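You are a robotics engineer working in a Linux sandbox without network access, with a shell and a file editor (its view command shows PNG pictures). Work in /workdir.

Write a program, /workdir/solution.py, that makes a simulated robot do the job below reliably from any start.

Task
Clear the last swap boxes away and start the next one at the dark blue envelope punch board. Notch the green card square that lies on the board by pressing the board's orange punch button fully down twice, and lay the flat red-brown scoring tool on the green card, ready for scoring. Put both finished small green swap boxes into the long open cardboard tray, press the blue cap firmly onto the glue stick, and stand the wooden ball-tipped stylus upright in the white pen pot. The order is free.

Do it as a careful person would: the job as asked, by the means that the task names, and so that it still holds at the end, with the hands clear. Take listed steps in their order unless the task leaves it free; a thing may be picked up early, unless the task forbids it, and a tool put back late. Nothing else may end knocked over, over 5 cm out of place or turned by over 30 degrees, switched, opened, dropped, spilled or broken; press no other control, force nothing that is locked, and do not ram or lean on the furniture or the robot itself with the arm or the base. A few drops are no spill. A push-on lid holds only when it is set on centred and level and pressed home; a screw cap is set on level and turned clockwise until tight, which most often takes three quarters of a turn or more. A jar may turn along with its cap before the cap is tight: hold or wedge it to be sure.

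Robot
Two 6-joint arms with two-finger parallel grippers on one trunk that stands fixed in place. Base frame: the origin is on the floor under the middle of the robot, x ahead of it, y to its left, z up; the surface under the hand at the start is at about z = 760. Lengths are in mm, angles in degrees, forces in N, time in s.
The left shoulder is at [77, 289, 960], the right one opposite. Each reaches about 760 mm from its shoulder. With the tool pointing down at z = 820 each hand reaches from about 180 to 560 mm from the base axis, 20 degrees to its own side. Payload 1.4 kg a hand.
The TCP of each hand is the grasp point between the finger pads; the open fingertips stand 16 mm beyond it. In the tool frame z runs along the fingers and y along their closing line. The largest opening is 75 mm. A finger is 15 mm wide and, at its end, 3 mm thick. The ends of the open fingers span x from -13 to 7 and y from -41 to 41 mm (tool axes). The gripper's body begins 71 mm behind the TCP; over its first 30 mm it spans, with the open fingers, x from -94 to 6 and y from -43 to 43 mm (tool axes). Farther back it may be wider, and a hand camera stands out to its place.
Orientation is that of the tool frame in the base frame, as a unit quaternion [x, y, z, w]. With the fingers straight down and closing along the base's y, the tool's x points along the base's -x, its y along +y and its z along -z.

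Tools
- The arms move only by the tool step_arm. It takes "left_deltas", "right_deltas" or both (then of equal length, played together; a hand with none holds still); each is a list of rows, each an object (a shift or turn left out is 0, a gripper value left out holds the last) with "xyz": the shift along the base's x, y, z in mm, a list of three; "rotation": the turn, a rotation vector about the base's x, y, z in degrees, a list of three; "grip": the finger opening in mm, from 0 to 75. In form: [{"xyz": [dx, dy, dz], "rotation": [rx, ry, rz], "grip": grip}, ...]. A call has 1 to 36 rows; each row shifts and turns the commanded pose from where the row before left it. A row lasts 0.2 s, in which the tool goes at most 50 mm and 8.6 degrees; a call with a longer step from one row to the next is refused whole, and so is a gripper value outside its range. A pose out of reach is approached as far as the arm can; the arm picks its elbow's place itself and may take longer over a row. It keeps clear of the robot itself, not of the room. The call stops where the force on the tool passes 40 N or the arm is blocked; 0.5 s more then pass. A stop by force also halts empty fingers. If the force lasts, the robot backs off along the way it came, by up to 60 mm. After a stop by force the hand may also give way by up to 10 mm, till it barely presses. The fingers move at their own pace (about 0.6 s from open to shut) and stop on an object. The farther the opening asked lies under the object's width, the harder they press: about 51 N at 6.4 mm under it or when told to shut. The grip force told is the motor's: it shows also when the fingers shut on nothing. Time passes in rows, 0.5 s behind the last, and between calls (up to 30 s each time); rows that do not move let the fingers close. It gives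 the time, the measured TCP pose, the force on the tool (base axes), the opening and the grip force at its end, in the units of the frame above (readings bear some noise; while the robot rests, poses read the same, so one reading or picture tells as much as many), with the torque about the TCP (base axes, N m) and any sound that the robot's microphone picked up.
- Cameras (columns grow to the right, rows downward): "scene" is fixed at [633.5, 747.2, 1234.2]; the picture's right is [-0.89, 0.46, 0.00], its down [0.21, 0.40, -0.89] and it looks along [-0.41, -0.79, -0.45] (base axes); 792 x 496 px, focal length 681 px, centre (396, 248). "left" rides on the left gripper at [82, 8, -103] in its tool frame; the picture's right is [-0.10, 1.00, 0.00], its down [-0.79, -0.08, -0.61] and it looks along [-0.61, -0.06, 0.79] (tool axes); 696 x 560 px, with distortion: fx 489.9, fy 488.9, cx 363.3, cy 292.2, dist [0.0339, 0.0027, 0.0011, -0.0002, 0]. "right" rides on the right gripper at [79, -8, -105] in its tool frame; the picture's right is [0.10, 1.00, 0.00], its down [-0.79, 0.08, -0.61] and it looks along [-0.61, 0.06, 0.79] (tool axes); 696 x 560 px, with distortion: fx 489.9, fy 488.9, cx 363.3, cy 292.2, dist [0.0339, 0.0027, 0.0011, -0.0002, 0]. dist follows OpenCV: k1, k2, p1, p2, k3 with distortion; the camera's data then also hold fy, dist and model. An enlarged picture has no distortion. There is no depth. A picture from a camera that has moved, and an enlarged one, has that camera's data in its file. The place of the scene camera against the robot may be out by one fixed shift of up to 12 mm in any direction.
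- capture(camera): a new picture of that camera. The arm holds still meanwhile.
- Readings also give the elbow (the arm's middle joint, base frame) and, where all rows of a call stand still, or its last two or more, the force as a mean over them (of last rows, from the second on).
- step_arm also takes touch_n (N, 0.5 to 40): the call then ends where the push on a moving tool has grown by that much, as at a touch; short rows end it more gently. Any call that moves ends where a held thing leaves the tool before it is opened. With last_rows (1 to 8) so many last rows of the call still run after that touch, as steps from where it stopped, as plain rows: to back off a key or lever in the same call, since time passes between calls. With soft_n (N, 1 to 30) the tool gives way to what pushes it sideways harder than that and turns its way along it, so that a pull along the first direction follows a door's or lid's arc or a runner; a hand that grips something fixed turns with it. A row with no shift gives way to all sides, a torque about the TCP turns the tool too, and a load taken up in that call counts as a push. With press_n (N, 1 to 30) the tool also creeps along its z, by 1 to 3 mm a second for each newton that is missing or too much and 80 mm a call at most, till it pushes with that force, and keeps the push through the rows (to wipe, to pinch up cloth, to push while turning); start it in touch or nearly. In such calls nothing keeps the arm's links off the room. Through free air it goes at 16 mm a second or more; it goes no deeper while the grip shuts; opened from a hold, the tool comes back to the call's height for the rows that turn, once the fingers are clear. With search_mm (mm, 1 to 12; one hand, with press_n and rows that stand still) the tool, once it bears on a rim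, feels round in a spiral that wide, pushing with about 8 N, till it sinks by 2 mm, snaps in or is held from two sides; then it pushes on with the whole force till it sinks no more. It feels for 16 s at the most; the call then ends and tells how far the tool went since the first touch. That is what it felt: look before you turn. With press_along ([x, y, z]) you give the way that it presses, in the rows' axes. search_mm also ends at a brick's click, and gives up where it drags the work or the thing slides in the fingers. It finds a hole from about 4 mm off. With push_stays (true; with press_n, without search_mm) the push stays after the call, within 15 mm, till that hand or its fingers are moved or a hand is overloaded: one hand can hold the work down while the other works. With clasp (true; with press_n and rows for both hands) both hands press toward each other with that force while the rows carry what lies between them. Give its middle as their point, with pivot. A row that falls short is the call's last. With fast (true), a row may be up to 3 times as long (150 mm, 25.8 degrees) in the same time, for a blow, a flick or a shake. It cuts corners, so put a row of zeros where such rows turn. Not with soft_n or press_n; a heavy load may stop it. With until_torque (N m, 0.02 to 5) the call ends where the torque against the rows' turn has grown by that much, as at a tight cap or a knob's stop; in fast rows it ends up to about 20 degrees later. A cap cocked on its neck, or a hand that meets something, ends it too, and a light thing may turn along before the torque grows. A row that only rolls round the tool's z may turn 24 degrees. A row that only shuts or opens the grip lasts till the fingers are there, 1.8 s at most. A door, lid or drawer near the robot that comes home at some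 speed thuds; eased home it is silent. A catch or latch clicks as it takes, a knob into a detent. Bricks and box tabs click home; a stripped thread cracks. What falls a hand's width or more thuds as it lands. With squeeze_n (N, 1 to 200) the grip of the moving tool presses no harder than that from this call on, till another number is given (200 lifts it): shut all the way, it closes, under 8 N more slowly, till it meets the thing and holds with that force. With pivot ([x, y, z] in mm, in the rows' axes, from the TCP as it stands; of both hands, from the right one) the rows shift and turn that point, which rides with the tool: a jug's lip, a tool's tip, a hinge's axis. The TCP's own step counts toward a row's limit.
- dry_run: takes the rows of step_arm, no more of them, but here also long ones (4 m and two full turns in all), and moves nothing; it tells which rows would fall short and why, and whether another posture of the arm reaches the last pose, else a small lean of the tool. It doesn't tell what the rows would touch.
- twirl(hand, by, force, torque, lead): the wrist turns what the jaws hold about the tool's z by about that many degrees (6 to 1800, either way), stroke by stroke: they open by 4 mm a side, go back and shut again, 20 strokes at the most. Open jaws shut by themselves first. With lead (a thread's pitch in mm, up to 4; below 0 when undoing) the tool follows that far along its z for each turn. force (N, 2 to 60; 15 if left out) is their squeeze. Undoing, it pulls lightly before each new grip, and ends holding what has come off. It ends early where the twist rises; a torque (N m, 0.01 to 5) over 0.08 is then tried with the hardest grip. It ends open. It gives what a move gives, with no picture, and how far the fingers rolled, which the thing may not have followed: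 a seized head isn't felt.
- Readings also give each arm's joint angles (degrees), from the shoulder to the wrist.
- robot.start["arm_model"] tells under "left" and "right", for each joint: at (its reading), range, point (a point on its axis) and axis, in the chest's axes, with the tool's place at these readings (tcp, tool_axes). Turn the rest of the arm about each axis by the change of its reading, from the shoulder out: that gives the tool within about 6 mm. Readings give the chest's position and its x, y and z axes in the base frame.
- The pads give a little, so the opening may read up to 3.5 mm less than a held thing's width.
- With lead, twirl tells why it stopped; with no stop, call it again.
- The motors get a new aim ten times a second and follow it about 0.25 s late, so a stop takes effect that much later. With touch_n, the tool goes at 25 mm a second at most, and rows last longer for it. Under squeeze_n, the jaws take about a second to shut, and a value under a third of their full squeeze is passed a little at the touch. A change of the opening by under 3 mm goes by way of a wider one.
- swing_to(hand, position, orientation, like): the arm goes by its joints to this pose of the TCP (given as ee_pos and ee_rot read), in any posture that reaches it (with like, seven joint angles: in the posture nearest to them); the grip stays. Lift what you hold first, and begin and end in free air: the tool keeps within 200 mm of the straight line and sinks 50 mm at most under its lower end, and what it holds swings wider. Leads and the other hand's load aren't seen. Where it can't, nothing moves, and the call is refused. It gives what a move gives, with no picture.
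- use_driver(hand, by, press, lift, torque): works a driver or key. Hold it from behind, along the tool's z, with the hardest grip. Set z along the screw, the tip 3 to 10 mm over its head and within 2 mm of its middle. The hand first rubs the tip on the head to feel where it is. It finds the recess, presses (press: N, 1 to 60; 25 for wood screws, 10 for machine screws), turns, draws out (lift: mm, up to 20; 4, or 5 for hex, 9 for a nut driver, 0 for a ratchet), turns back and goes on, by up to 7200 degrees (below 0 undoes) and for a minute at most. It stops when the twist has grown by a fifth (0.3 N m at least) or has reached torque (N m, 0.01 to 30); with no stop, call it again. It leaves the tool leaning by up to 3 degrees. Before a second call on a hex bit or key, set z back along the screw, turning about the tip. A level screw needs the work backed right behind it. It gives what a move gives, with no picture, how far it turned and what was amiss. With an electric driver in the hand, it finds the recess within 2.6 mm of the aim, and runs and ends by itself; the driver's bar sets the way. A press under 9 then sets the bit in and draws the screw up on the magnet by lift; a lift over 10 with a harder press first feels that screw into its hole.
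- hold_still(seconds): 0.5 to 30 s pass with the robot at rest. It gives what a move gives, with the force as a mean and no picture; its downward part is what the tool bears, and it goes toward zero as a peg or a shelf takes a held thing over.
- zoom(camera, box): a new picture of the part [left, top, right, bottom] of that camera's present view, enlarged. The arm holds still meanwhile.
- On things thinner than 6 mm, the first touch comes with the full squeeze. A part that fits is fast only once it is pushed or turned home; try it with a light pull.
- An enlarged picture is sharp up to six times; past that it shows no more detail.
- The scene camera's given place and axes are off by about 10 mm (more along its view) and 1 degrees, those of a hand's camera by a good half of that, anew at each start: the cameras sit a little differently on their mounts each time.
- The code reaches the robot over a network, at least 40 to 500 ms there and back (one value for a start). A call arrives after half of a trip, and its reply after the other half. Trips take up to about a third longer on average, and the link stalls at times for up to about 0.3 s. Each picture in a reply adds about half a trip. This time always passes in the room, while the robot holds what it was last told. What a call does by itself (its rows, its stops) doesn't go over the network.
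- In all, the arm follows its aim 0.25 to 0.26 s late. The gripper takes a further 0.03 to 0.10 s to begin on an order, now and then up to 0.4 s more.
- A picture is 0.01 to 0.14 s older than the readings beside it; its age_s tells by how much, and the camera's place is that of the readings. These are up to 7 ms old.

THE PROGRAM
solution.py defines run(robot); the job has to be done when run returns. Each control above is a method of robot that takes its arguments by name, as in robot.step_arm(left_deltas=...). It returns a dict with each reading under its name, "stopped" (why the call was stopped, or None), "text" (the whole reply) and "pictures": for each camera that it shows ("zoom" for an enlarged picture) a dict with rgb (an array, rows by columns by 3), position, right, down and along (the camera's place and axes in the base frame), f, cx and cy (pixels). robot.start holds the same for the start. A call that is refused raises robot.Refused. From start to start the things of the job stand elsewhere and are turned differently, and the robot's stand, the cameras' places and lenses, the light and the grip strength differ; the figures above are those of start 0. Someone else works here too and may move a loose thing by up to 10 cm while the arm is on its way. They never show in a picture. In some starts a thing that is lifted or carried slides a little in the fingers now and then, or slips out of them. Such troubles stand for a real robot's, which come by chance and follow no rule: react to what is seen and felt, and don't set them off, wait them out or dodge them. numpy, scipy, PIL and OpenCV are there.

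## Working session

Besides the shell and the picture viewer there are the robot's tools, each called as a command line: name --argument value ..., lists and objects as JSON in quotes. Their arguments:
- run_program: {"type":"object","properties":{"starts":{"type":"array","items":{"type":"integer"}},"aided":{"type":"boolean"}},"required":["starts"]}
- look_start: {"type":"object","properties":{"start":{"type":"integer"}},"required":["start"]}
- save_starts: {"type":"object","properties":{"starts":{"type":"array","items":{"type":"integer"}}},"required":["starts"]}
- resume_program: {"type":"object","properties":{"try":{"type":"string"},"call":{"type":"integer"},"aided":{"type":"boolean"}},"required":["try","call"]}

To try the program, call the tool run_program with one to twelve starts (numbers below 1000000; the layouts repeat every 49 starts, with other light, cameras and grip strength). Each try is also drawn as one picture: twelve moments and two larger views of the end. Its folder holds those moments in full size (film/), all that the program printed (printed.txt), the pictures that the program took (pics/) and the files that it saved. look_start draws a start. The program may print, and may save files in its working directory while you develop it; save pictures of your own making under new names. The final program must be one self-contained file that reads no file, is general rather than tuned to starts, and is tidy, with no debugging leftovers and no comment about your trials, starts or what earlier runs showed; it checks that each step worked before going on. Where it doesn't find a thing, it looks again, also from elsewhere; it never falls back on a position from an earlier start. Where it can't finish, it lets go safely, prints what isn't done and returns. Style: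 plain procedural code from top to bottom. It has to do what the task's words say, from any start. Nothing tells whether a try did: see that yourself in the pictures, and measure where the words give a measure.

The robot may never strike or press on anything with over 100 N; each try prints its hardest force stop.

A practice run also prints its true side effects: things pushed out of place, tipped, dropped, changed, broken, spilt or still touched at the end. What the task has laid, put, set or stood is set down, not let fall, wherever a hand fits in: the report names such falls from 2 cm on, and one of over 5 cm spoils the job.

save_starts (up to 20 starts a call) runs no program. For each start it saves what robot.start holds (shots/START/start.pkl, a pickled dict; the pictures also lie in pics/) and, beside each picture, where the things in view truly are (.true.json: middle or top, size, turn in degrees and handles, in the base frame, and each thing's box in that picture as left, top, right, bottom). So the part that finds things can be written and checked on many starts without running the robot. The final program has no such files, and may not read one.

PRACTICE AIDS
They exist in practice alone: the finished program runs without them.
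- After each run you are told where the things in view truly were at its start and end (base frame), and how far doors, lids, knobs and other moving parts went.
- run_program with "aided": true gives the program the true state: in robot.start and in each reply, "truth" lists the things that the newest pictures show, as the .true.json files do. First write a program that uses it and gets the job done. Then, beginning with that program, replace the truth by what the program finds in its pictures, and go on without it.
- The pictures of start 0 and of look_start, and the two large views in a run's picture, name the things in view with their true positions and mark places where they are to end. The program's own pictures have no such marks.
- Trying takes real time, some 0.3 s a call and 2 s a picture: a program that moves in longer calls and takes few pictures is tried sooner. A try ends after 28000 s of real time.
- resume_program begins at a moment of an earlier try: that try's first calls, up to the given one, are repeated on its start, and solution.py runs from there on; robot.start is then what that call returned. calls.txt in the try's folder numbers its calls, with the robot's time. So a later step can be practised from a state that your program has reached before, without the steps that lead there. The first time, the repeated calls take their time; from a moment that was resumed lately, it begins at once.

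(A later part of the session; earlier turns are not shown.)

```bash
cd /workdir; cat dev/core.py
```

```text
from types import SimpleNamespace

import cv2
import numpy as np
from scipy.optimize import least_squares
from scipy.spatial.transform import Rotation

TABLE = 760.0
CARD_TOP, CARD_SIDE = TABLE + 8.7, 104.35
HANDS = ("left", "right")
JOINTS = [0, 1, 3, 4, 5, 6]
UP = np.array([0.0, 0.0, 1.0])
EMPTY = np.zeros((0, 4))


class Trouble(Exception):
    """A step did not work."""


# ---------------------------------------------------------------- geometry

def turn(rotvec):
    return Rotation.from_rotvec(rotvec, degrees=True).as_matrix()


def rotvec(matrix):
    return Rotation.from_matrix(matrix).as_rotvec(degrees=True)


def heading(yaw):
    a = np.radians(yaw)
    return np.stack([np.cos(a), np.sin(a), 0 * a], -1)


def bearing(vector):
    return np.degrees(np.arctan2(vector[..., 1], vector[..., 0]))


def wrap(angle, period=360.0):
    return (angle + period / 2) % period - period / 2


def attitude(yaw, tilt, roll=0.0):
    """Tool axes with the fingers leaning by tilt from straight down toward yaw, and by roll to the side of it."""
    angles = np.stack(np.broadcast_arrays(yaw, roll, 180.0 - tilt), -1)
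    return Rotation.from_euler("ZXY", angles.reshape(-1, 3), degrees=True).as_matrix().reshape(angles.shape + (3,))


def apply(matrix, vector):
    return np.einsum("...ij,...j->...i", matrix, vector)


def combinations(*values):
    return [grid.ravel() for grid in np.meshgrid(*values)]


def circle(radius, z, count=36):
    return radius * heading(np.arange(count) * 360 / count) + z * UP


def rectangle(length, width, z, step=1000.0):
    """Points round a level rectangle: its corners, and more at about that step."""
    corners = np.array([(1, 1, 1), (-1, 1, 1), (-1, -1, 1), (1, -1, 1), (1, 1, 1)]) * [length / 2, width / 2, z]
    return np.vstack([np.linspace(a, b, int(np.linalg.norm(b - a) / step) + 1, endpoint=False) for a, b in zip(corners, corners[1:])])


# ---------------------------------------------------------------- arm model

def make_arm(start, hand):
    model, chest = start["arm_model"][hand], np.array(start["chest position"])
    axes = np.array(model["axis"])[JOINTS]
    arm = SimpleNamespace(
        hand=hand, zero=np.array(model["at"])[JOINTS], limits=np.array(model["range"])[JOINTS],
        points=np.array(model["point"])[JOINTS] + chest, axes=axes / np.linalg.norm(axes, axis=1)[:, None],
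        tcp=np.array(model["tcp"]) + chest, tool=Rotation.from_matrix(np.array(model["tool_axes"]).T).as_matrix(),
        offsets=np.zeros(6), mount=np.zeros(6), foot=np.zeros(6), slack=np.zeros(6), lead=np.zeros(6), load=EMPTY,
        parked=False)
    place, axes = read_pose(start, hand)
    picture = start["pictures"][hand]
    arm.eye = axes.T @ (picture["position"] - place)
    arm.eye_axes = axes.T @ picture_axes(picture)
    arm.lens, arm.size = picture_lens(picture), np.array(picture["rgb"].shape[1::-1])
    return arm


SAG = np.array([0, 0.0008, 0.0015, 0.006, 0.006, 0])
BACKLASH = np.array([0.15, 0, 0, 0.05, 0.05, 0.04])
STIFFNESS = np.array([80.0, 80.0, 80.0, 10.0, 10.0, 10.0])
FRICTION = np.array([0.18, 0.6, 0.45, 0.32, 0.32, 0.35]) + BACKLASH
MOST_LEAD = np.array([0.4, 1.0, 0.9, 0.5, 0.5, 0.5])


def forward(arm, q):
    """TCP, tool axes, joint points and joint axes for joint angles q (one set or many)."""
    rot, shift, points, axes = np.broadcast_to(np.eye(3), q.shape[:-1] + (3, 3)), 0.0, [], []
    for j in range(6):
        points.append(rot @ arm.points[j] + shift)
        axes.append(rot @ arm.axes[j])
        rot = rot @ turn((q[..., j:j + 1] - arm.zero[j]) * arm.axes[j])
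        shift = points[j] - rot @ arm.points[j]
    return rot @ arm.tcp + shift, rot @ arm.tool, np.stack(points, -2), np.stack(axes, -2)


def inverse(arm, place, axes, seed=None):
    """Joint angles for tool poses, and how far they fall short."""
    if seed is None:
        out = bearing(place - apply(axes, np.array([44.0, 0, 167])) - arm.points[0])
        roll = wrap(bearing(axes[..., 1]) - 90 - out)
        sign = arm.axes[0][2]
        seed = np.stack(np.broadcast_arrays(sign * out, 30.0, 80.0, 50.0, 90.0, -sign * roll), -1)
    q = np.clip(seed, *arm.limits.T)
    for _ in range(16):
        tcp, tool, points, pivots = forward(arm, q)
        miss = np.concatenate([place - tcp, 3 * rotvec(axes @ np.swapaxes(tool, -1, -2))], -1)
        rate = np.concatenate([np.radians(np.cross(pivots, tcp[..., None, :] - points)), 3 * pivots], -1)
        step = np.linalg.solve(rate @ np.swapaxes(rate, -1, -2) + 0.01 * np.eye(6), apply(rate, miss)[..., None])[..., 0]
        q = np.clip(q + step / np.maximum(1, np.abs(step).max(-1, keepdims=True) / 20), *arm.limits.T)
        if np.abs(step).max() < 0.001:
            break
    return q, np.linalg.norm(miss, axis=-1)


def joint_errors(arm, q):
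    """True minus read joint angles: the calibrated offsets and the wrist's sag under the hand."""
    tcp, tool, points, axes = forward(arm, q)
    lever = np.cross((tcp + apply(tool, np.array([-40.0, 0, -110])))[..., None, :] - points, -UP)
    return arm.offsets + SAG * (lever * axes).sum(-1)


def read_pose(readings, hand):
    return np.array(readings[hand + "_ee_pos"]), Rotation.from_quat(readings[hand + "_ee_rot"]).as_matrix()


def read_joints(readings, hand):
    return np.array(readings[hand + "_joint angles"])[JOINTS]


def corrected(arm, q, slack, place, axes):
    """Where a frame that rides on the hand, read at this place with these axes, truly is."""
    read_tcp, read_tool = forward(arm, q)[:2]
    tcp, tool = forward(arm, q - slack + joint_errors(arm, q))[:2]
    change, lean = tool @ np.swapaxes(read_tool, -1, -2), turn(arm.foot[3:])
    return arm.points[0] + arm.foot[:3] + (tcp + apply(change, place - read_tcp) - arm.points[0]) @ lean.T, lean @ change @ axes


def true_pose(arm, q):
    return corrected(arm, q, 0.0, *forward(arm, q)[:2])


def hand_pose(job, arm):
    return corrected(arm, read_joints(job.now, arm.hand), arm.slack, *read_pose(job.now, arm.hand))


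def joints_now(job, arm):
    return inverse(arm, *read_pose(job.now, arm.hand), read_joints(job.now, arm.hand))[0] - arm.slack


def joints_for(arm, place, axes, seed=None):
    """Readings at which the hand is truly at this pose, and how far that falls short."""
    lean = turn(arm.foot[3:])
    place, axes = arm.points[0] + (place - arm.points[0] - arm.foot[:3]) @ lean, lean.T @ axes
    q = inverse(arm, place, axes, seed)[0]
    errors = joint_errors(arm, q)
    shifted = SimpleNamespace(**{**vars(arm), "limits": arm.limits + arm.offsets[:, None]})
    q, short = inverse(shifted, place, axes, q)
    return q - errors, short


# ---------------------------------------------------------------- room for the hand

BODY = np.array([(x, y, -88, 25) for x in (-14, -44, -74) for y in (-24, 24)]
                + [(-44, 0, -135, 40), (-44, 0, -190, 55), (25, 0, -120, 12), (55, 0, -118, 14), (88, 0, -114, 27)], float)
FINGER_BALLS = np.array([(-3, 2, 7, 6), (-4, 3, -7, 9), (-9, 5, -25, 13), (-5, 8, -46, 13), (-28, 8, -46, 16),
                         (-5, 12, -62, 13), (-35, 12, -62, 13), (-66, 12, -62, 14)], float)
STAND, MAST = np.array([153.0, 420.0, 847.0]), (0.0, 0.0, 40.0, 2000.0)
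STAND_BALLS = np.array([(x, side * y, z, radius) for side in (-1, 1) for x, y, z, radius in (
    (-76, 31, -53, 46), (-3, 51, -68, 27), (-3, 30, -18, 27), (101, 0, -118, 21), (-44, 0, -135, 65))], float)
KEEP_OFF = np.array([[0, 0, 38, 0, 10, 0], [0, 0, 8, 0, 10, 0]])
HOVER = 60.0
RIMS = {"tray": (rectangle(197, 127, 28, 10), 2), "pot": (circle(39, 98, 24), 2)}
BULKS = {"tray": RIMS["tray"], "pot": ([108 * UP], 42), "stick": ([88 * UP], 14), "cap": ([29 * UP], 14),
         "box": (rectangle(36, 18, 20), 12), "button": ([22 * UP], 24), "card": ([6 * UP], 90),
         "tool": (np.linspace((-48, 0, 6), (48, 0, 6), 7), 9), "stylus": (np.linspace((-50, 0, 9), (50, 0, 9), 9), 5)}


def kind_of(name):
    return name.split()[-1]


def obstacles(job, arm, at):
    """What is in the hand's way, as upright cylinders: x, y, radius, top.

    Of the thing at which it is to work only a rim counts, and the other arm will have made room by then.
    """
    posts = [MAST] + [(*one.points[0][:2], 55.0, 1010.0) for one in job.arms.values()] + job.clutter
    for name, thing in job.things.items():
        tops, radius = RIMS.get(name, ([], 0)) if name == at else BULKS[kind_of(name)]
        posts += [(x, y, radius, z) for x, y, z in placed(np.reshape(tops, (-1, 3)), thing)]
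    if not at:
        place, axes, points, _ = forward(other_arm(job, arm), read_joints(job.now, other_arm(job, arm).hand))
        parts = np.vstack([np.linspace(points[2], points[3], 5), place + BODY[:, :3] @ axes.T, place])
        posts += [(x, y, 50.0, 2000.0) for x, y, _ in parts]
    return np.array(posts)


def other_arm(job, arm):
    return job.arms["left" if arm.hand == "right" else "right"]


def placed(points, thing):
    return thing.place + points @ turn(thing.yaw * UP).T


def clearance(job, arm, places, axes, opening, at=None):
    """How far the hand and its load stay from the table and the known things.

    Where it works at a thing, that thing does not count, and the fingers may touch the table.
    """
    load = EMPTY if at else arm.load
    balls = np.vstack([BODY, FINGER_BALLS, FINGER_BALLS * [1, -1, 1, 1], load])
    slides = np.repeat([0, 0.5, -0.5, 0], [len(BODY), len(FINGER_BALLS), len(FINGER_BALLS), len(load)])
    middles = places[:, None] + np.einsum("nij,bj->nbi", axes, balls[:, :3])
    middles += slides[:, None] * (np.reshape(opening, (-1, 1)) * axes[:, :, 1])[:, None]
    gaps = np.full(middles.shape[:2], np.inf)
    xs, ys, zs = np.moveaxis(middles, -1, 0).copy()
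    for x, y, radius, top in obstacles(job, arm, at):
        near = (np.abs(xs - x) < radius + 90) & (np.abs(ys - y) < radius + 90) & (zs < top + 90)
        aside, above = np.hypot(xs[near] - x, ys[near] - y) - radius, zs[near] - top
        gaps[near] = np.minimum(gaps[near], np.hypot(aside.clip(0), above.clip(0)) + np.maximum(aside, above).clip(None, 0))
    low = len(BODY) if at else len(balls)
    gaps[:, :low] = np.minimum(gaps[:, :low], middles[:, :low, 2] - TABLE - 5)
    return (gaps - balls[:, 3]).min(1)


def off_stand(arm, q):
    """How far the hand is from where the robot halts it before its own stand."""
    places, axes = forward(arm, q)[:2]
    middles = places[:, None] + np.einsum("nij,bj->nbi", axes, STAND_BALLS[:, :3])
    return (np.linalg.norm(np.maximum(np.abs(middles) - STAND, 0), axis=-1) - STAND_BALLS[:, 3]).min(1)


YAW, TILT, ROLL, ASIDE, OPENING, LIKING = range(3, 9)


def make_ways(place, yaw, tilt, roll, aside, opening, liking):
    """Ways to work at a thing, as rows: the TCP and attitude in its frame, a shift to the side, the opening, a liking."""
    return np.stack(np.broadcast_arrays(*np.moveaxis(place, -1, 0), yaw, tilt, roll, aside, opening, liking), -1)


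def stance(thing, ways):
    place = placed(ways[..., :3] + ways[..., ASIDE, None] * heading(ways[..., YAW] + 90), thing)
    return place, attitude(thing.yaw + ways[..., YAW], ways[..., TILT], ways[..., ROLL])


def perch(place, axes, hover):
    """Above a place of work and drawn back from it, so that the hand camera has it in view."""
    return place + hover * UP - axes[..., 2] * [60, 60, 0]


def joint_room(arm, places, axes):
    """The joint readings for these poses, and how far they stay from the joints' ends and the robot's stand."""
    q, short = joints_for(arm, places, axes)
    spare = np.minimum(q - arm.limits[:, 0] - KEEP_OFF[0], arm.limits[:, 1] - q - KEEP_OFF[1]).min(1)
    return q, np.minimum(np.where(short < 0.5, 1.5 * spare, -1), 1.5 * off_stand(arm, q) - 4)


def rate(job, arm, name, ways, hover):
    """Score ways to work at a thing by the room that they leave the hand and the joints; -inf where one will not do."""
    rows, back = np.unique(ways.reshape(-1, ways.shape[-1]).round(1), axis=0, return_inverse=True)
    places, axes = stance(job.things[name], rows)
    room, ease = np.minimum(clearance(job, arm, places, axes, rows[:, OPENING], name), 15), np.zeros(len(rows))
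    for halts in (places + hover * UP, perch(places, axes, hover), places):
        live = np.flatnonzero(room > 1)
        if len(live):
            q, spare = joint_room(arm, halts[live], axes[live])
            room[live] = np.minimum(room[live], spare)
            ease[live] = -np.abs(q - [0, 0, 100, 0, 90, 0]) @ [0, 0, 0.03, 0, 0.05, 0.02]
    scores = np.where(room > 1, np.minimum(room, 5 + 0.4 * room) + ease - np.abs(rows[:, TILT:OPENING]) @ [0.06, 0.5, 0.35] + rows[:, LIKING], -np.inf)
    return scores[back.ravel()].reshape(ways.shape[:-1])


# ---------------------------------------------------------------- moving

def send(job, arm, rows, **options):
    before, arm.parked = read_joints(job.now, arm.hand), False
    job.now = job.robot.step_arm(**{arm.hand + "_deltas": rows}, **options)
    arm.slack = np.clip(arm.slack + read_joints(job.now, arm.hand) - before, -BACKLASH, BACKLASH)
    job.heard += job.now["text"].partition("heard:")[2]
    return job.now["stopped"]


def drive(job, arm, aims, grip=None, rest=0, **options):
    """Command a list of joint angles, and keep track of how far the command leads the arm."""
    places, axes = forward(arm, np.vstack([joints_now(job, arm) + arm.lead, aims]))[:2]
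    rows = []
    for shift, spin in zip(np.diff(places, axis=0), rotvec(axes[1:] @ np.swapaxes(axes[:-1], 1, 2))):
        parts = int(max(np.linalg.norm(shift) / 45, np.linalg.norm(spin) / 8)) + 1
        rows += [{"xyz": (shift / parts).tolist(), "rotation": (spin / parts).tolist()} for _ in range(parts)]
    if grip is not None:
        rows[0]["grip"] = float(grip)
    rows += [{}] * rest
    for first in range(0, len(rows), 36):
        stopped = send(job, arm, rows[first:first + 36], **options)
        if stopped or "out of reach" in job.now["text"] or "commanded pose is now" in job.now["text"]:
            arm.lead = np.zeros(6)
            raise Trouble(stopped or "the arm fell short of its aim")
    arm.lead = aims[-1] - joints_now(job, arm)


def follow(job, arm, path, **options):
    """Drive freely through a list of joint readings, leading the command by what friction holds back.

    A lead that is left beyond what friction explains is an error of the reckoning, and is dropped.
    """
    lags = [np.clip(arm.lead, -FRICTION, FRICTION)]
    for step in np.diff(np.vstack([joints_now(job, arm), path]), axis=0):
        lags.append(np.clip(lags[-1] + 2 * step, -FRICTION, FRICTION))
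    drive(job, arm, path + lags[1:], **options)
    arm.lead = np.clip(arm.lead, -MOST_LEAD, MOST_LEAD)


def push(job, arm, shift, pace=5.0, **options):
    """Shift the commanded pose, whether or not the hand can follow."""
    aim = joints_now(job, arm) + arm.lead
    place, axes = forward(arm, aim)[:2]
    count = int(np.linalg.norm(shift) / pace) + 1
    places = place + np.arange(1, count + 1)[:, None] / count * shift
    drive(job, arm, inverse(arm, places, np.tile(axes, (count, 1, 1)), np.tile(aim, (count, 1)))[0], **options)
< truncated lines 329-362 >
... np.r_[0, np.cumsum(steps + 1e-6)]
    shares = eased(row_count(way[-1], pace))[:, 0]
    return np.column_stack([np.interp(shares * way[-1], way, angles) for angles in path.T])


def swing(job, arm, place, axes, **options):
    """Go to a true pose by the joints, in an arc that is high enough to clear what stands on the table."""
    end, short = joints_for(arm, place, axes)
    if short > 2:
        raise Trouble("out of reach")
    start, share = joints_now(job, arm), np.linspace(0, 1, 41)[:, None]
    bounds = np.min([start, end, arm.limits[:, 0] + 8], 0), np.max([start, end, arm.limits[:, 1] - 8], 0)
    arc, opening = np.minimum(1, 5 * np.minimum(share, 1 - share)), max(job.now[arm.hand + "_opening"], options.get("grip", 0))
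    best, most = None, -np.inf
    for rise in (0, 4, 8, 14, 22, 32):
        along = share if rise < 8 else np.clip(1.25 * share - 0.125, 0, 1)
        path = np.clip(start + along * (end - start) - arc * [0, rise, 0.3 * rise, -rise, 0, 0], *bounds)
        room = np.minimum(clearance(job, arm, *true_pose(arm, path), opening), 3 * off_stand(arm, path) + 5)
        spare = (room - np.minimum(22, np.minimum(room[0] - 3 + 80 * share, room[-1] + 77 - 80 * share)[:, 0])).min()
        if spare > most + 1:
            best, most = path, spare
        if spare >= 0:
            break
    if most < -20:
        raise Trouble("there is no free way for the hand")
    follow(job, arm, paced(arm, best), **options)


def line(job, arm, place, axes=None, pace=20.0, **options):
    """Go to a true pose in a straight line."""
    here, now = hand_pose(job, arm)
    spin = np.zeros(3) if axes is None else rotvec(axes @ now.T)
    share = eased(row_count(max(np.linalg.norm(place - here), 5 * np.linalg.norm(spin)), pace))
    seed = np.tile(read_joints(job.now, arm.hand), (len(share), 1))
    path = joints_for(arm, here + share * (place - here), turn(share * spin) @ now, seed)[0]
    follow(job, arm, path, **options)


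def lift(job, arm, height, **options):
    """Go straight up, leaning the fingers outward where the arm would else be stretched."""
    place, axes = hand_pose(job, arm)
    leans = turn(np.outer(np.arange(0, 25, 3), heading(bearing(place - arm.points[0]) - 90))) @ axes
    q = joints_for(arm, np.tile(place + height * UP, (len(leans), 1)), leans)[0]
    line(job, arm, place + height * UP, leans[np.argmax(q[:, 2] > 44)], **options)


def sink(job, arm, place, step=4.0, give=5.0):
    """Go down to a true place in short steps that make up for straying, or till the hand bears on something.

    Gives the height that is left.
    """
    radius = np.linalg.norm((place - arm.points[0])[:2])
    across = np.cross(UP, heading(bearing(place - arm.points[0]))) * arm.axes[0][2]
    miss, lag = place - hand_pose(job, arm)[0], 0.0
    for _ in range(40):
        borne = job.now[arm.hand + "_wrist_force"][2]
        if miss[2] > -1.5 or lag > np.interp(borne, [3, 3.1, 6], [give + 10, give, 1]):
            break
        stuck = np.sign(miss @ across) * FRICTION[0] - np.clip(arm.lead[0], -FRICTION[0], FRICTION[0])
        nudge = 0.6 * np.radians(stuck) * radius * across * (abs(miss @ across) > 0.0012 * radius)
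        drop, before = min(-miss[2], step), miss[2]
        push(job, arm, np.r_[0.7 * miss[:2], -drop] + nudge, rest=1)
        miss = place - hand_pose(job, arm)[0]
        lag = max(0.0, lag + drop - (miss[2] - before) - 0.5)
    return -miss[2]


def park(job, arm):
    side = np.sign(arm.points[0][1])
    if not arm.parked:
        swing(job, arm, arm.points[0] * [1, 1, 0] + 250 * heading(60 * side) + 990 * UP, attitude(60.0 * side, 0.0))
    arm.parked = True


def take_turn(job, arm):
    """Clear the other arm out of the way of this one."""
    park(job, other_arm(job, arm))
    job.busy = arm
    return arm


def note(job, arm, *more):
    p,R=hand_pose(job,arm); n=job.now; h=arm.hand
    snd=[l for l in n['text'].split('\n') if l.startswith('heard')]
    print('%.0f'%n['time'],h[0],*more,p,'F',np.array(n.get(h+'_mean force',n[h+'_wrist_force'])),'o',n[h+'_opening'],(n['stopped'] or '')[:70],*snd,file=job.out)


# ---------------------------------------------------------------- pictures

def picture_axes(picture):
    return Rotation.from_matrix(np.column_stack([picture["right"], picture["down"], picture["along"]])).as_matrix()


def picture_lens(picture):
    return np.array([[picture["f"], 0, picture["cx"]], [0, picture.get("fy", picture["f"]), picture["cy"]], [0, 0, 1]])


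def make_view(picture, arm, readings):
    """A picture without lens distortion, with its colours as logarithmic ratios."""
    lens, rgb = picture_lens(picture), np.ascontiguousarray(picture["rgb"])
    if picture.get("dist") is not None:
        rgb = cv2.undistort(rgb, lens, np.array(picture["dist"], float))
    logs = np.log(cv2.GaussianBlur(rgb.astype(np.float32), (0, 0), 0.8) + 4)
    view = SimpleNamespace(rgb=rgb, lens=lens, light=logs[..., 1], red=logs[..., 0] - logs[..., 1],
                           blue=logs[..., 2] - logs[..., 1], arm=arm,
                           read=(np.array(picture["position"], float), picture_axes(picture)))
    view.place, view.axes = view.read
    view.free = np.pad(np.ones(np.subtract(rgb.shape[:2], 8), np.uint8), 4)
    if arm:
        view.q, view.slack = read_joints(readings, arm.hand), arm.slack
        view.opening, view.load = readings[arm.hand + "_opening"], arm.load
        locate_view(view)
    return view


FINGER = [np.array(part, float) for part in (
    [(4, -1, 19), (4, 4, 19), (-9, -1, 19), (-9, 4, 19), (8, -1, -8), (8, 8, -8), (-16, -1, -8), (-16, 8, -8)],
    [(8, -1, -8), (8, 8, -8), (-16, -1, -8), (-16, 8, -8), (9, -1, -72), (9, 26, -52), (9, 29, -72), (-50, -1, -72)])]
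RAIL = np.array([(x, y, z) for x in (-94, 9) for y in (-75, 75) for z in (-64, -100)], float)


def hand_pixels(view, points, mount):
    """Where points given in the tool frame show in that hand's camera."""
    arm = view.arm
    eye = SimpleNamespace(lens=view.lens, place=arm.eye + arm.eye_axes @ mount[:3], axes=arm.eye_axes @ turn(mount[3:]))
    return project(eye, points)


def locate_view(view):
    """Give a hand camera's view its true place, and mark what the gripper and its load hide."""
    place, axes = corrected(view.arm, view.q, view.slack, *view.read)
    view.place, view.axes = place + axes @ view.arm.mount[:3], axes @ turn(view.arm.mount[3:])
    view.free = np.pad(np.ones(np.subtract(view.rgb.shape[:2], 12), np.uint8), 6)
    load = [np.vstack([ball[:3] + ball[3] * sign * np.eye(3) for ball in view.load for sign in (-1, 1)])] if len(view.load) else []
    for part in [(part + [0, view.opening / 2, 0]) * [1, side, 1] for part in FINGER for side in (-1, 1)] + [RAIL] + load:
        pixels = np.clip(hand_pixels(view, part, view.arm.mount), -2e4, 2e4).astype(np.int32)
        cv2.fillConvexPoly(view.free, cv2.convexHull(pixels), 0)
    view.free = cv2.erode(view.free, np.ones((7, 7), np.uint8))


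def snap(job, arm):
    return make_view(job.robot.capture(camera=arm.hand)["pictures"][arm.hand], arm, job.now)


def enlarged(job, arm, target, size):
    """An enlarged picture from the hand, of so many mm to either side of a target."""
    place, axes = hand_pose(job, arm)
    half = int(arm.lens[0, 0] * size / np.linalg.norm(target - place - axes @ arm.eye))
    middle = hand_pixels(SimpleNamespace(arm=arm, lens=arm.lens), (target - place) @ axes, arm.mount)
    middle = np.clip(middle, half, arm.size - half).astype(int)
    picture = job.robot.zoom(camera=arm.hand, box=[*(middle - half).tolist(), *(middle + half).tolist()])["pictures"]["zoom"]
    return make_view(picture, arm, job.now)


def sample(image, pixels):
    return cv2.remap(image.astype(np.float32), pixels.astype(np.float32), None, cv2.INTER_LINEAR, borderMode=cv2.BORDER_REPLICATE)


def project(view, points):
    seen = (points - view.place) @ (view.axes @ view.lens.T)
    return seen[..., :2] / np.maximum(seen[..., 2:], 1e-3)


def on_level(view, pixels, z):
    """Where the rays through these pixels meet the level z."""
    rays = np.concatenate([pixels, np.ones_like(pixels[..., :1])], -1) @ np.linalg.inv(view.lens).T @ view.axes.T
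    return view.place + rays * (z - view.place[2]) / np.minimum(rays[..., 2:], -1e-3)


def blobs(mask, least=30):
    """The outlines of a mask's patches."""
    found = cv2.findContours(mask.astype(np.uint8), cv2.RETR_EXTERNAL, cv2.CHAIN_APPROX_NONE)[0]
    return [outline[:, 0] for outline in found if cv2.contourArea(outline) >= least]


def in_the_clear(view, pixels, margin=3):
    clear = cv2.erode(view.free, np.ones((2 * margin + 1,) * 2, np.uint8))
    return clear[pixels[:, 1], pixels[:, 0]] > 0


# ---------------------------------------------------------------- calibration

def card_outline(view):
    """The outline of the largest green patch that might be the card, or None."""
    best, most = None, 4500.0
    for outline in blobs((view.red < -0.4) & (view.blue < 0.12) & (view.free > 0), 400):
        flat = on_level(view, outline * 1.0, CARD_TOP)
        area = cv2.contourArea(flat[:, :2].astype(np.float32))
        if most < area < 17000 and np.linalg.norm(flat.mean(0)[:2]) < 700:
            best, most = outline, area
    return best


def card_corners(view):
    """The pixels of the green card's four corners, or None."""
    best = card_outline(view)
    if best is None:
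        return None
    outward = np.roll(best, -4, 0) - np.roll(best, 4, 0)
    outward = outward[:, ::-1] * [-1, 1] / np.maximum(1, np.linalg.norm(outward, axis=1))[:, None]
    across = (best[:, None] + outward[:, None] * np.linspace(-5, 5, 41)[:, None]).astype(np.float32)
    rgb = cv2.remap(view.rgb.astype(np.float32), across, None, cv2.INTER_LINEAR, borderMode=cv2.BORDER_REPLICATE)
    green = rgb[..., 1] - rgb[..., 0]
    inside, outside = green[:, :6].mean(1), green[:, -6:].mean(1)
    share = ((green - outside[:, None]) / np.maximum(inside - outside, 1)[:, None]).clip(0, 1).mean(1)
    on_board = rgb[:, -6:, 2].mean(1) > rgb[:, -6:, 1].mean(1)
    edge = (best + outward * (10.25 * share[:, None] - 5.125))[on_board & in_the_clear(view, best, 5)]
    if len(edge) < 100:
        return None
    flat = on_level(view, edge, CARD_TOP)
    run = flat[8:] - flat[:-8]
    yaw = bearing(heading(4 * bearing(run[np.linalg.norm(run, axis=1) < 15])).sum(0)) / 4
    lines = []
    for normal in heading(yaw + np.arange(0, 360, 90)):
        out, along = flat[4:-4] @ normal, flat[4:-4] @ np.cross(UP, normal)
        side = (out > out.max() - 9) & (np.abs(run @ normal) < 0.3 * np.linalg.norm(run, axis=1))
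        if side.sum() < 20 or np.ptp(along[side]) < 35:
            return None
        dx, dy, x, y = cv2.fitLine(edge[4:-4][side].astype(np.float32), cv2.DIST_HUBER, 0.5, 0.01, 0.001).ravel()
        lines.append(np.cross([x, y, 1.0], [x + dx, y + dy, 1.0]))
    corners = np.cross(lines, np.roll(lines, 1, 0))
    corners = corners[:, :2] / corners[:, 2:]
    flat = on_level(view, corners, CARD_TOP)
    sides = np.linalg.norm(flat - np.roll(flat, 1, 0), axis=1)
    return corners if np.abs(np.log(sides / CARD_SIDE)).max() < 0.25 else None


def card_pose(view, corners):
    flat = on_level(view, corners, CARD_TOP)
    return flat.mean(0), bearing(heading(4 * bearing(flat - np.roll(flat, 1, 0))).sum(0)) / 4


SPREAD = np.array([0.001, 0.4, 0.5, 3.0, 3.0, 3.5, 3.5, 3.5, 3.5, 0.35, 0.35, 0.35, 4.0, 1.0, 3.0, 0.15, 0.2, 0.3])
SIDE_SPREAD = 0.3
SHIFT_SIGMA, SHAPE_SIGMA = 0.5, 0.2


def set_errors(arm, x):
    """Joint offsets, camera mount and foot pose; the foot takes up the wrist's offsets, as the TCP reads about true."""
    side = np.sign(arm.points[0][1])
    arm.offsets, arm.mount = x[:6], x[6:12]
    arm.foot = x[12:] + [3.7 * x[3], 0, -4.0, 0.22 * side, -0.8, -0.3 * side * x[4]]


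def calibrate(sightings):
    """Fit the arms' joint offsets, camera mounts and feet to every picture of the card; gives the card's place."""
    arms = [seen[0][0].arm for seen in sightings]
    spread = np.r_[np.tile(SPREAD, len(arms)), 30, 30, 20, SIDE_SPREAD]
    middles, yaws = zip(*[card_pose(*one) for seen in sightings for one in seen])
    guess = np.r_[np.median(middles, 0)[:2], bearing(heading(4 * np.array(yaws)).sum(0)) / 4, CARD_SIDE]

    def misses(x):
        card_x, card_y, yaw, side = guess + (x * spread)[-4:]
        out = []
        for arm, own, seen in zip(arms, (x * spread)[:-4].reshape(len(arms), -1), sightings):
            set_errors(arm, own)
            views, corners = zip(*seen)
            places, axes = corrected(arm, *map(np.array, zip(*[(view.q, view.slack, *view.read) for view in views])))
            flat = np.array([on_level(SimpleNamespace(lens=views[0].lens, place=place + rot @ own[6:9],
                                                      axes=rot @ turn(own[9:12])), pixels, CARD_TOP)
                             for place, rot, pixels in zip(places, axes, corners)])
            local = ((flat - [card_x, card_y, 0]) @ turn(yaw * UP))[..., :2]
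            miss = local - np.sign(local - local.mean(1, keepdims=True)) * side / 2
            shift = miss.mean(1, keepdims=True)
            out += [(shift / SHIFT_SIGMA).ravel(), ((miss - shift) / SHAPE_SIGMA).ravel()]
        return np.concatenate(out)

    x = np.zeros(len(spread))
    for scale in (30.0, 2.0):
        x = least_squares(lambda x: np.r_[np.arcsinh(misses(x) / scale) * scale, x], x, max_nfev=25).x
    print('cal', guess + (x * spread)[-4:], np.sqrt(np.mean(misses(x) ** 2)), [len(seen) for seen in sightings])
    misses(x)
    return np.r_[(guess + (x * spread)[-4:])[:2], CARD_TOP]


def stations(job, arm, target, distances, lift):
    """Free hand poses whose camera has a target at these distances, lift degrees above its picture's middle."""
    yaw, tilt, distance = combinations(np.arange(-100, 101, 20.0), np.arange(-30, 41, 10.0), distances)
    axes = attitude(bearing(target - arm.points[0]) + yaw, tilt)
    ray = arm.eye_axes @ [0, -np.sin(np.radians(lift)), np.cos(np.radians(lift))]
    places = target - apply(axes, arm.eye + np.outer(distance, ray))
    q, spare = joint_room(arm, places, axes)
    good = (spare > 5) & (clearance(job, arm, places, axes, 75) > 22) & (np.abs(q[:, 4] - 90) < 45)
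    if not good.any():
        raise Trouble("the hand has no room to look")
    return [values[good] for values in (places, axes, q, yaw, tilt, distance)]


def card_stations(job, arm, card, been):
    """More hand poses that see the card, with joint angles as unlike each other's and those that have been as can be."""
    places, axes, q = stations(job, arm, card, np.arange(240, 400, 35.0), 9.0)[:3]
    chosen = []
    while len(been) + len(chosen) < 9:
        chosen.append(np.argmax(np.linalg.norm(q[:, None] - np.vstack([q[chosen], *been]), axis=2).min(1)))
    return [(places[i], axes[i]) for i in sorted(chosen, key=lambda i: q[i, 5])]
```

```bash
cd /workdir; sed -n 325,365p dev/core.py; echo ------; cat dev/sight.py
```

```text
    place, axes = forward(arm, aim)[:2]
    count = int(np.linalg.norm(shift) / pace) + 1
    places = place + np.arange(1, count + 1)[:, None] / count * shift
    drive(job, arm, inverse(arm, places, np.tile(axes, (count, 1, 1)), np.tile(aim, (count, 1)))[0], **options)


def bear(job, arm, force, rows=4, **options):
    """Command the joints as far beyond where they stand as it takes to press with this force."""
    q = joints_now(job, arm)
    tcp, _, points, axes = forward(arm, q)
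    lead = np.degrees(np.cross(axes, tcp - points) @ force / 1000 / STIFFNESS)
    drive(job, arm, q + np.linspace(arm.lead, lead, rows + 1)[1:], **options)


def set_grip(job, arm, opening, **options):
    aim = joints_now(job, arm) + arm.lead
    stopped = send(job, arm, [{"grip": float(opening)}, {}], **options)
    arm.lead = np.zeros(6) if stopped else aim - joints_now(job, arm)
    if stopped:
        raise Trouble(stopped)


def eased(count):
    """Shares of a way for count rows, with a gentle start and end."""
    speed = np.minimum(1, np.minimum(np.arange(1, count + 1), np.arange(count, 0, -1)) / 2.5)
    return np.cumsum(speed)[:, None] / speed.sum()


def row_count(length, pace):
    return int(np.ceil(length / pace + 1.6)) if length > 0.4 * pace else 1


def paced(arm, path, pace=32.0):
    """A path of joint readings, cut into rows of a length that the arm can follow."""
    places, axes = forward(arm, path)[:2]
    steps = np.maximum(np.linalg.norm(np.diff(places, axis=0), axis=1),
                       5 * np.linalg.norm(rotvec(axes[1:] @ np.swapaxes(axes[:-1], 1, 2)), axis=1))
    way = np.r_[0, np.cumsum(steps + 1e-6)]
    shares = eased(row_count(way[-1], pace))[:, 0]
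    return np.column_stack([np.interp(shares * way[-1], way, angles) for angles in path.T])

------
from core import *

# ---------------------------------------------------------------- finding things in pictures


def ramp(values, low, high):
    return np.clip((values - low) / (high - low), 0, 1)


TONES = {
    "light": lambda view: 3 * view.light,
    "green": lambda view: ramp(view.red, -0.2, -0.6),
    "blue": lambda view: ramp(view.blue, 0.18, 0.38) * ramp(view.red, 0.25, 0.1),
    "orange": lambda view: ramp(view.blue, -0.5, -0.9) * ramp(view.red, 0.15, 0.3),
    "rust": lambda view: ramp(view.red, 0.34, 0.54) * ramp(np.abs(view.blue + 0.42), 0.38, 0.22),
    "wood": lambda view: ramp(view.red - view.blue, 0.3, 0.5) * ramp(view.red - view.blue, 1.15, 0.95) * ramp(view.red, 0.55, 0.45),
    "grey": lambda view: ramp(np.abs(view.red) + np.abs(view.blue), 0.6, 0.35),
    "white": lambda view: ramp(np.abs(view.red) + np.abs(view.blue), 0.55, 0.2) * ramp(view.light, 4.3, 4.7),
    "board": lambda view: ramp(view.blue - view.red, 0.05, 0.15) * ramp(view.light, 4.9, 4.6),
    "gaudy": lambda view: (view.blue < -0.75) | (view.blue > 0.28) | ((np.abs(view.red - 0.55) < 0.25) & (view.blue > -0.1)),
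}
PATCH, EDGE, LINE = range(3)
CAP_SEAT = 60.0


def outline(points):
    """Probes x, y, z and inward heading round an anticlockwise outline."""
    return np.column_stack([points, bearing(np.roll(points, -1, 0) - np.roll(points, 1, 0)) + 90])


def rings(radius, *heights, count=20):
    return np.vstack([outline(circle(radius, z, count)) for z in heights])


def frames(length, width, step, *heights):
    return np.vstack([outline(rectangle(length, width, z, step)) for z in heights])


def spindle(along, half_widths, z):
    """Probes round a shape that is symmetric about its long axis."""
    x = np.r_[np.arange(along[0], along[-1], 5.0), along[-1]]
    side = np.column_stack([x, -np.interp(x, along, half_widths), z + 0 * x])
    return outline(np.vstack([side, side[::-1] * [1, -1, 1]]))


def spots(x, y, z, inward=0.0):
    return np.column_stack(combinations(x, y, z, inward))


def shape(period, level, least, *traits):
    """A thing's looks: the turn after which it looks the same, its foot's height if that is fixed, the least score, its traits.

    A trait is a tone, whether that fills a PATCH, ends at an EDGE or changes along a LINE, and probes for where.
    """
    radius = max(np.hypot(*probes[:, :2].T).max() for _, _, probes in traits)
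    return SimpleNamespace(period=period, level=level, least=least, traits=traits, radius=radius, notch=np.degrees(5 / radius))


SHAPES = {
    "card": shape(90, CARD_TOP, 0.38,
                  ("green", PATCH, spots([-35, 0, 35], [-35, 0, 35], 0)),
                  ("green", EDGE, frames(CARD_SIDE, CARD_SIDE, 12, 0))),
    "button": shape(0, CARD_TOP, 0.38,
                    ("orange", PATCH, rings(8, 24, count=8)),
                    ("orange", EDGE, np.vstack([rings(13.5, 24), rings(22.5, 10)]))),
    "tray": shape(180, TABLE, 0.45,
                  ("wood", PATCH, frames(180, 110, 60, 4)),
                  ("light", LINE, np.vstack([frames(200, 130, 14, 28), frames(194, 124, 14, 28)]))),
    "pot": shape(0, TABLE, 0.22,
                 ("white", EDGE, rings(41, 96, count=32)),
                 ("white", EDGE, rings(41, 2, count=32))),
    "stick": shape(0, None, 0.33,
                   ("blue", EDGE, rings(12, 0)),
                   ("blue", EDGE, rings(12, 52)),
                   ("grey", PATCH, rings(12, 28, count=8))),
    "cap": shape(0, None, 0.45,
                 ("blue", PATCH, rings(8, 4, 28, count=8)),
                 ("blue", EDGE, rings(12.7, 0, 28))),
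    "box": shape(180, None, 0.4,
                 ("green", PATCH, spots([-22, -15, 15, 22], [-12, 0, 12], 19)),
                 ("green", EDGE, frames(54, 36, 6, 0, 19)),
                 ("white", EDGE, rings(11, 19))),
    "tool": shape(360, None, 0.6,
                  ("rust", PATCH, spots(np.arange(-50, 41, 10), 0, 5)),
                  ("rust", EDGE, spindle([-56, -48, 0, 30, 56], [4, 7.5, 9, 6.5, 1], 3))),
    "stylus": shape(360, None, 0.57,
                    ("wood", PATCH, spots([15, 24, 33], 0, 4.5)),
                    ("grey", PATCH, spots([-1, 2, 5], [-2, 2], 4.5)),
                    ("grey", PATCH, spots([42, 46, 50], [-1, 0, 1], 4.5)),
                    ("wood", PATCH, spots([-48, -36, -24, -12], 0, 4.5)),
                    ("light", EDGE, spots(-4, [-2, 0, 2], 4.5, 180.0)),
                    ("light", EDGE, spots(8, [-2, 0, 2], 4.5)),
                    *[("light", EDGE, spots(along, -side * half, 4.5, side * 90.0)) for side in (-1, 1)
                      for along, half in ((np.arange(-51, -6, 4), 3.7), (np.arange(11, 36, 4), 4.0))]),
}


def level_grid(reach, step):
    """Points at that step, out to a reach in x and y."""
    counts = (np.broadcast_to(reach, 2) / step).round()
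    return step * np.stack(np.meshgrid(*[np.arange(-n, n + 1) for n in counts], 0, indexing="ij"), -1)[:, :, 0]


def chart(views, tone, form, grid, step):
    """A tone as the views show it on a level grid; for edges and lines, its slope as a complex number."""
    total, weight = np.zeros(grid.shape[:2], np.complex64), np.zeros(grid.shape[:2], np.float32)
    for view in views:
        shown = np.nonzero(sample(view.free, project(view, grid[::8, ::8])))
        if len(shown[0]) == 0:
            continue
        part = tuple(slice(max(0, 8 * cells.min() - 10), 8 * cells.max() + 11) for cells in shown)
        pixels = project(view, grid[part]).astype(np.float32)
        free, values = sample(view.free, pixels), sample(TONES[tone](view), pixels)
        if form != PATCH:
            blur = 0.9 + 0.6 * step
            rise_x, rise_y = np.gradient(5 * blur * cv2.GaussianBlur(values, (0, 0), blur / step), step)
            values = ((rise_x + 1j * rise_y) / np.sqrt(1 + rise_x ** 2 + rise_y ** 2)) ** form
            free = ramp(cv2.GaussianBlur(free, (0, 0), blur / step), 0.9, 1)
        free *= (400 ** 2 / sum((grid[part][..., k] - view.place[k]) ** 2 for k in range(3)).astype(np.float32)) ** 2.5
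        total[part] += values * free
        weight[part] += free
    return (total if form != PATCH else total.real) / np.maximum(weight, 0.1)


def best_match(views, look, middle, reach, yaws, step, taken=()):
    """The place within reach of a middle, and the yaw, at which a shape fits the views best; its score is the traits' harmonic mean."""
    rim = int(look.radius / step) + 3
    grid = middle + level_grid(np.add(reach, rim * step), step)
    allowed = np.pad(np.ones(np.subtract(grid.shape[:2], 2 * rim), bool), rim)
    for place in taken:
        allowed &= np.linalg.norm((grid - place)[..., :2], axis=-1) > 25
    needs = {(tone, form, z) for tone, form, probes in look.traits for z in probes[:, 2]}
    charts = {(tone, form, z): chart(views, tone, form, grid + z * UP, step) for tone, form, z in needs}
    best = SimpleNamespace(place=middle, yaw=0.0, score=0.1)
    for yaw in yaws:
        cells, misfit = np.flatnonzero(allowed), 0.0
        for tone, form, probes in look.traits:
            shifts = (probes[:, :3] @ turn(yaw * UP).T / step).round().astype(int) @ [grid.shape[1], 1, 0]
            spins = np.exp(-1j * form * np.radians(probes[:, 3] + yaw)).tolist()
            fit = sum(charts[tone, form, z].take(cells + shift) * spin for shift, z, spin in zip(shifts, probes[:, 2], spins))
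            misfit = misfit + len(probes) / np.maximum(fit.real, 0.001) / len(look.traits)
            cells, misfit = cells[misfit < 1 / best.score], misfit[misfit < 1 / best.score]
        if len(cells):
            best = SimpleNamespace(place=grid.reshape(-1, 3)[cells[misfit.argmin()]], yaw=yaw, score=1 / misfit.min())
    return best


def ground(job, views, thing, radius):
    """The height of what a thing stands on: the table, a pale mat, the tray's floor or the board."""
    ring = thing.place + circle(min(radius, 30) + 10, 0)[None]
    shares = [chart(views, tone, PATCH, ring, 1).mean() for tone in ("wood", "white", "board")]
    return TABLE + 4 * max(np.argmax(shares), "tray" in job.things and in_tray(job, thing))


def in_tray(job, thing):
    tray = job.things["tray"]
    return (np.abs((thing.place - tray.place) @ turn(tray.yaw * UP))[:2] < [90, 60]).all()


def on_the_stick(job, views):
    """The cap, if it shows on top of the stick."""
    cap = best_match(views, SHAPES["cap"], job.things["stick"].place + CAP_SEAT * UP, 6, [0.0], 1.0)
    return cap if cap.score > 0.3 else None


def in_the_pot(job, views):
    """The pot, if the stylus's wood shows against its white floor."""
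    pot = job.things["pot"]
    floor = pot.place + level_grid(22, 1.0) + 4 * UP
    steep = [view for view in views if np.linalg.norm((view.place - pot.place)[:2]) < view.place[2] - TABLE]
    return pot if any(cv2.blur(chart([view], "wood", PATCH, floor, 1), (5, 5)).max() > 0.3 for view in steep) else None


LOOKALIKES = {"first box": "second box", "second box": "first box", "cap": "stick"}


def find(job, views, name, middle=(430, 0), reach=(290, 660)):
    """The best match for a thing within reach of a middle and away from what looks like it, or None."""
    look, known = SHAPES[kind_of(name)], job.things
    if name == "cap" and "stick" in known and (cap := on_the_stick(job, views)):
        return cap
    if name == "button" and "card" in known:
        middle, reach = known["card"].place, 110
    taken = [known[LOOKALIKES[name]].place] if LOOKALIKES.get(name) in known else []
    yaws = np.arange(0, look.period or 1, look.notch)
    thing = best_match(views, look, np.r_[middle[:2], look.level or TABLE + 3], reach, yaws, 2.0, taken)
    least = look.least * (0.75 if np.linalg.norm(thing.place[:2] - middle[:2]) < 10 else 1)
    if thing.score > 0.7 * least:
        thing.place[2] = look.level or ground(job, views, thing, look.radius)
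        thing = best_match(views, look, thing.place, 5, thing.yaw + look.notch * np.linspace(-1, 1, 11 if look.period else 1), 0.5)
    if thing.score > least:
        return SimpleNamespace(place=thing.place, yaw=thing.yaw if look.period else 0.0, score=thing.score)
    return in_the_pot(job, views) if name == "stylus" and "pot" in known else None


def find_clutter(job, views):
    """Posts where something brightly coloured stands that is none of the job's things."""
    grid = level_grid((304, 700), 4.0) + [454, 0, TABLE + 42]
    solid = cv2.blur(chart(views, "gaudy", PATCH, grid, 4), (3, 3)) > 0.6
    posts = grid[::4, ::4][cv2.dilate(solid.astype(np.uint8), np.ones((3, 3)))[::4, ::4] > 0]
    for name, thing in job.things.items():
        if kind_of(name) in ("button", "stick", "cap", "box", "card"):
            posts = posts[np.linalg.norm((posts - thing.place)[:, :2], axis=1) > (160 if name == "card" else 55)]
    return [(x, y, 16.0, TABLE + 66) for x, y, _ in posts]


# ---------------------------------------------------------------- looking round

NAMES = ("card", "button", "tray", "pot", "stick", "cap", "first box", "second box", "tool", "stylus")
SURVEY = ((185, 0), (230, 55), (370, 35), (510, 25), (370, -15))


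def look_at(job, arm, target, distance, twist=0.0):
    """A picture of a target from above, from about that distance and turned by about that twist."""
    take_turn(job, arm)
    places, axes, _, yaw, tilt, far = stations(job, arm, target, distance + np.arange(-90, 31, 30), 19.0 if arm.load.size else 16.0)
    best = np.argmin(np.abs(yaw - twist) + np.abs(tilt + 5) + 0.3 * np.abs(far - distance))
    swing(job, arm, places[best], axes[best], rest=1, **({} if arm.load.size else {"grip": 75}))
    return snap(job, arm)


def take_stock(job, views):
    """Note where the views show each thing to be."""
    job.things = {}
    for name in NAMES:
        thing = None if job.held and job.held.name == name else find(job, views, name)
        if thing:
            job.things[name] = thing
    job.clutter = find_clutter(job, views)


def look_round(job, twist=0.0):
    """Pictures from each hand in turn of the table on its side."""
    for arm in sorted(job.arms.values(), key=lambda arm: arm is not job.busy):
        for radius, inward in SURVEY:
            target = arm.points[0] * [1, 1, 0] + radius * heading(-np.sign(arm.points[0][1]) * inward) + TABLE * UP
            yield look_at(job, arm, target, 390, twist)


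def survey(job, twist=0.0):
    take_stock(job, list(look_round(job, twist)))
    note(job, job.busy, "survey", *["\n      %s %s %.0f %.2f" % (n, t.place, t.yaw, t.score) for n, t in job.things.items()], len(job.clutter))


def locate(job, name):
    """Make sure that a thing's place is known."""
    for twist in (0.0, 40.0, -40.0):
        if name not in job.things:
            survey(job, twist)
    if name not in job.things:
        raise Trouble(f"the {name} cannot be found")
    return job.things[name]


def sighted(job, view, name):
    """Whether a view shows a thing near its last place; if so, the new place is noted."""
    old = job.things[name]
    thing = find(job, [view], name, old.place, 130)
    note(job, view.arm, "sighted", name, *((thing.place, thing.place - old.place, "%.0f %.2f" % (wrap(thing.yaw - old.yaw), thing.score)) if thing else ["NO"]))
    if thing:
        thing.yaw = old.yaw + wrap(thing.yaw - old.yaw, SHAPES[kind_of(name)].period or 360)
        job.things[name] = thing
    return bool(thing)


def look_for(job, arm, name):
    """Look at a thing from above, and round the table if it does not show."""
    old = locate(job, name)
    middle = old.place + BULKS[kind_of(name)][0][0] * UP / 2
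    distance = 330 + SHAPES[kind_of(name)].radius / 2
    if not any(sighted(job, look_at(job, arm, middle, distance, twist), name) for twist in (0.0, 50.0, -50.0)):
        del job.things[name]
    return locate(job, name)


def still_there(job, arm, name):
    """Whether a thing is about where it was; if so, the hand ends as it stood."""
    old, pose = job.things[name], hand_pose(job, arm)
    opening, shown = job.now[arm.hand + "_opening"], sighted(job, snap(job, arm), name)
    new = job.things[name] if shown else look_for(job, arm, name)
    stayed = np.linalg.norm(new.place - old.place) < 12 and abs(wrap(new.yaw - old.yaw)) < 10
    if stayed and not shown:
        swing(job, take_turn(job, arm), *pose, grip=opening, rest=1)
    return stayed
```

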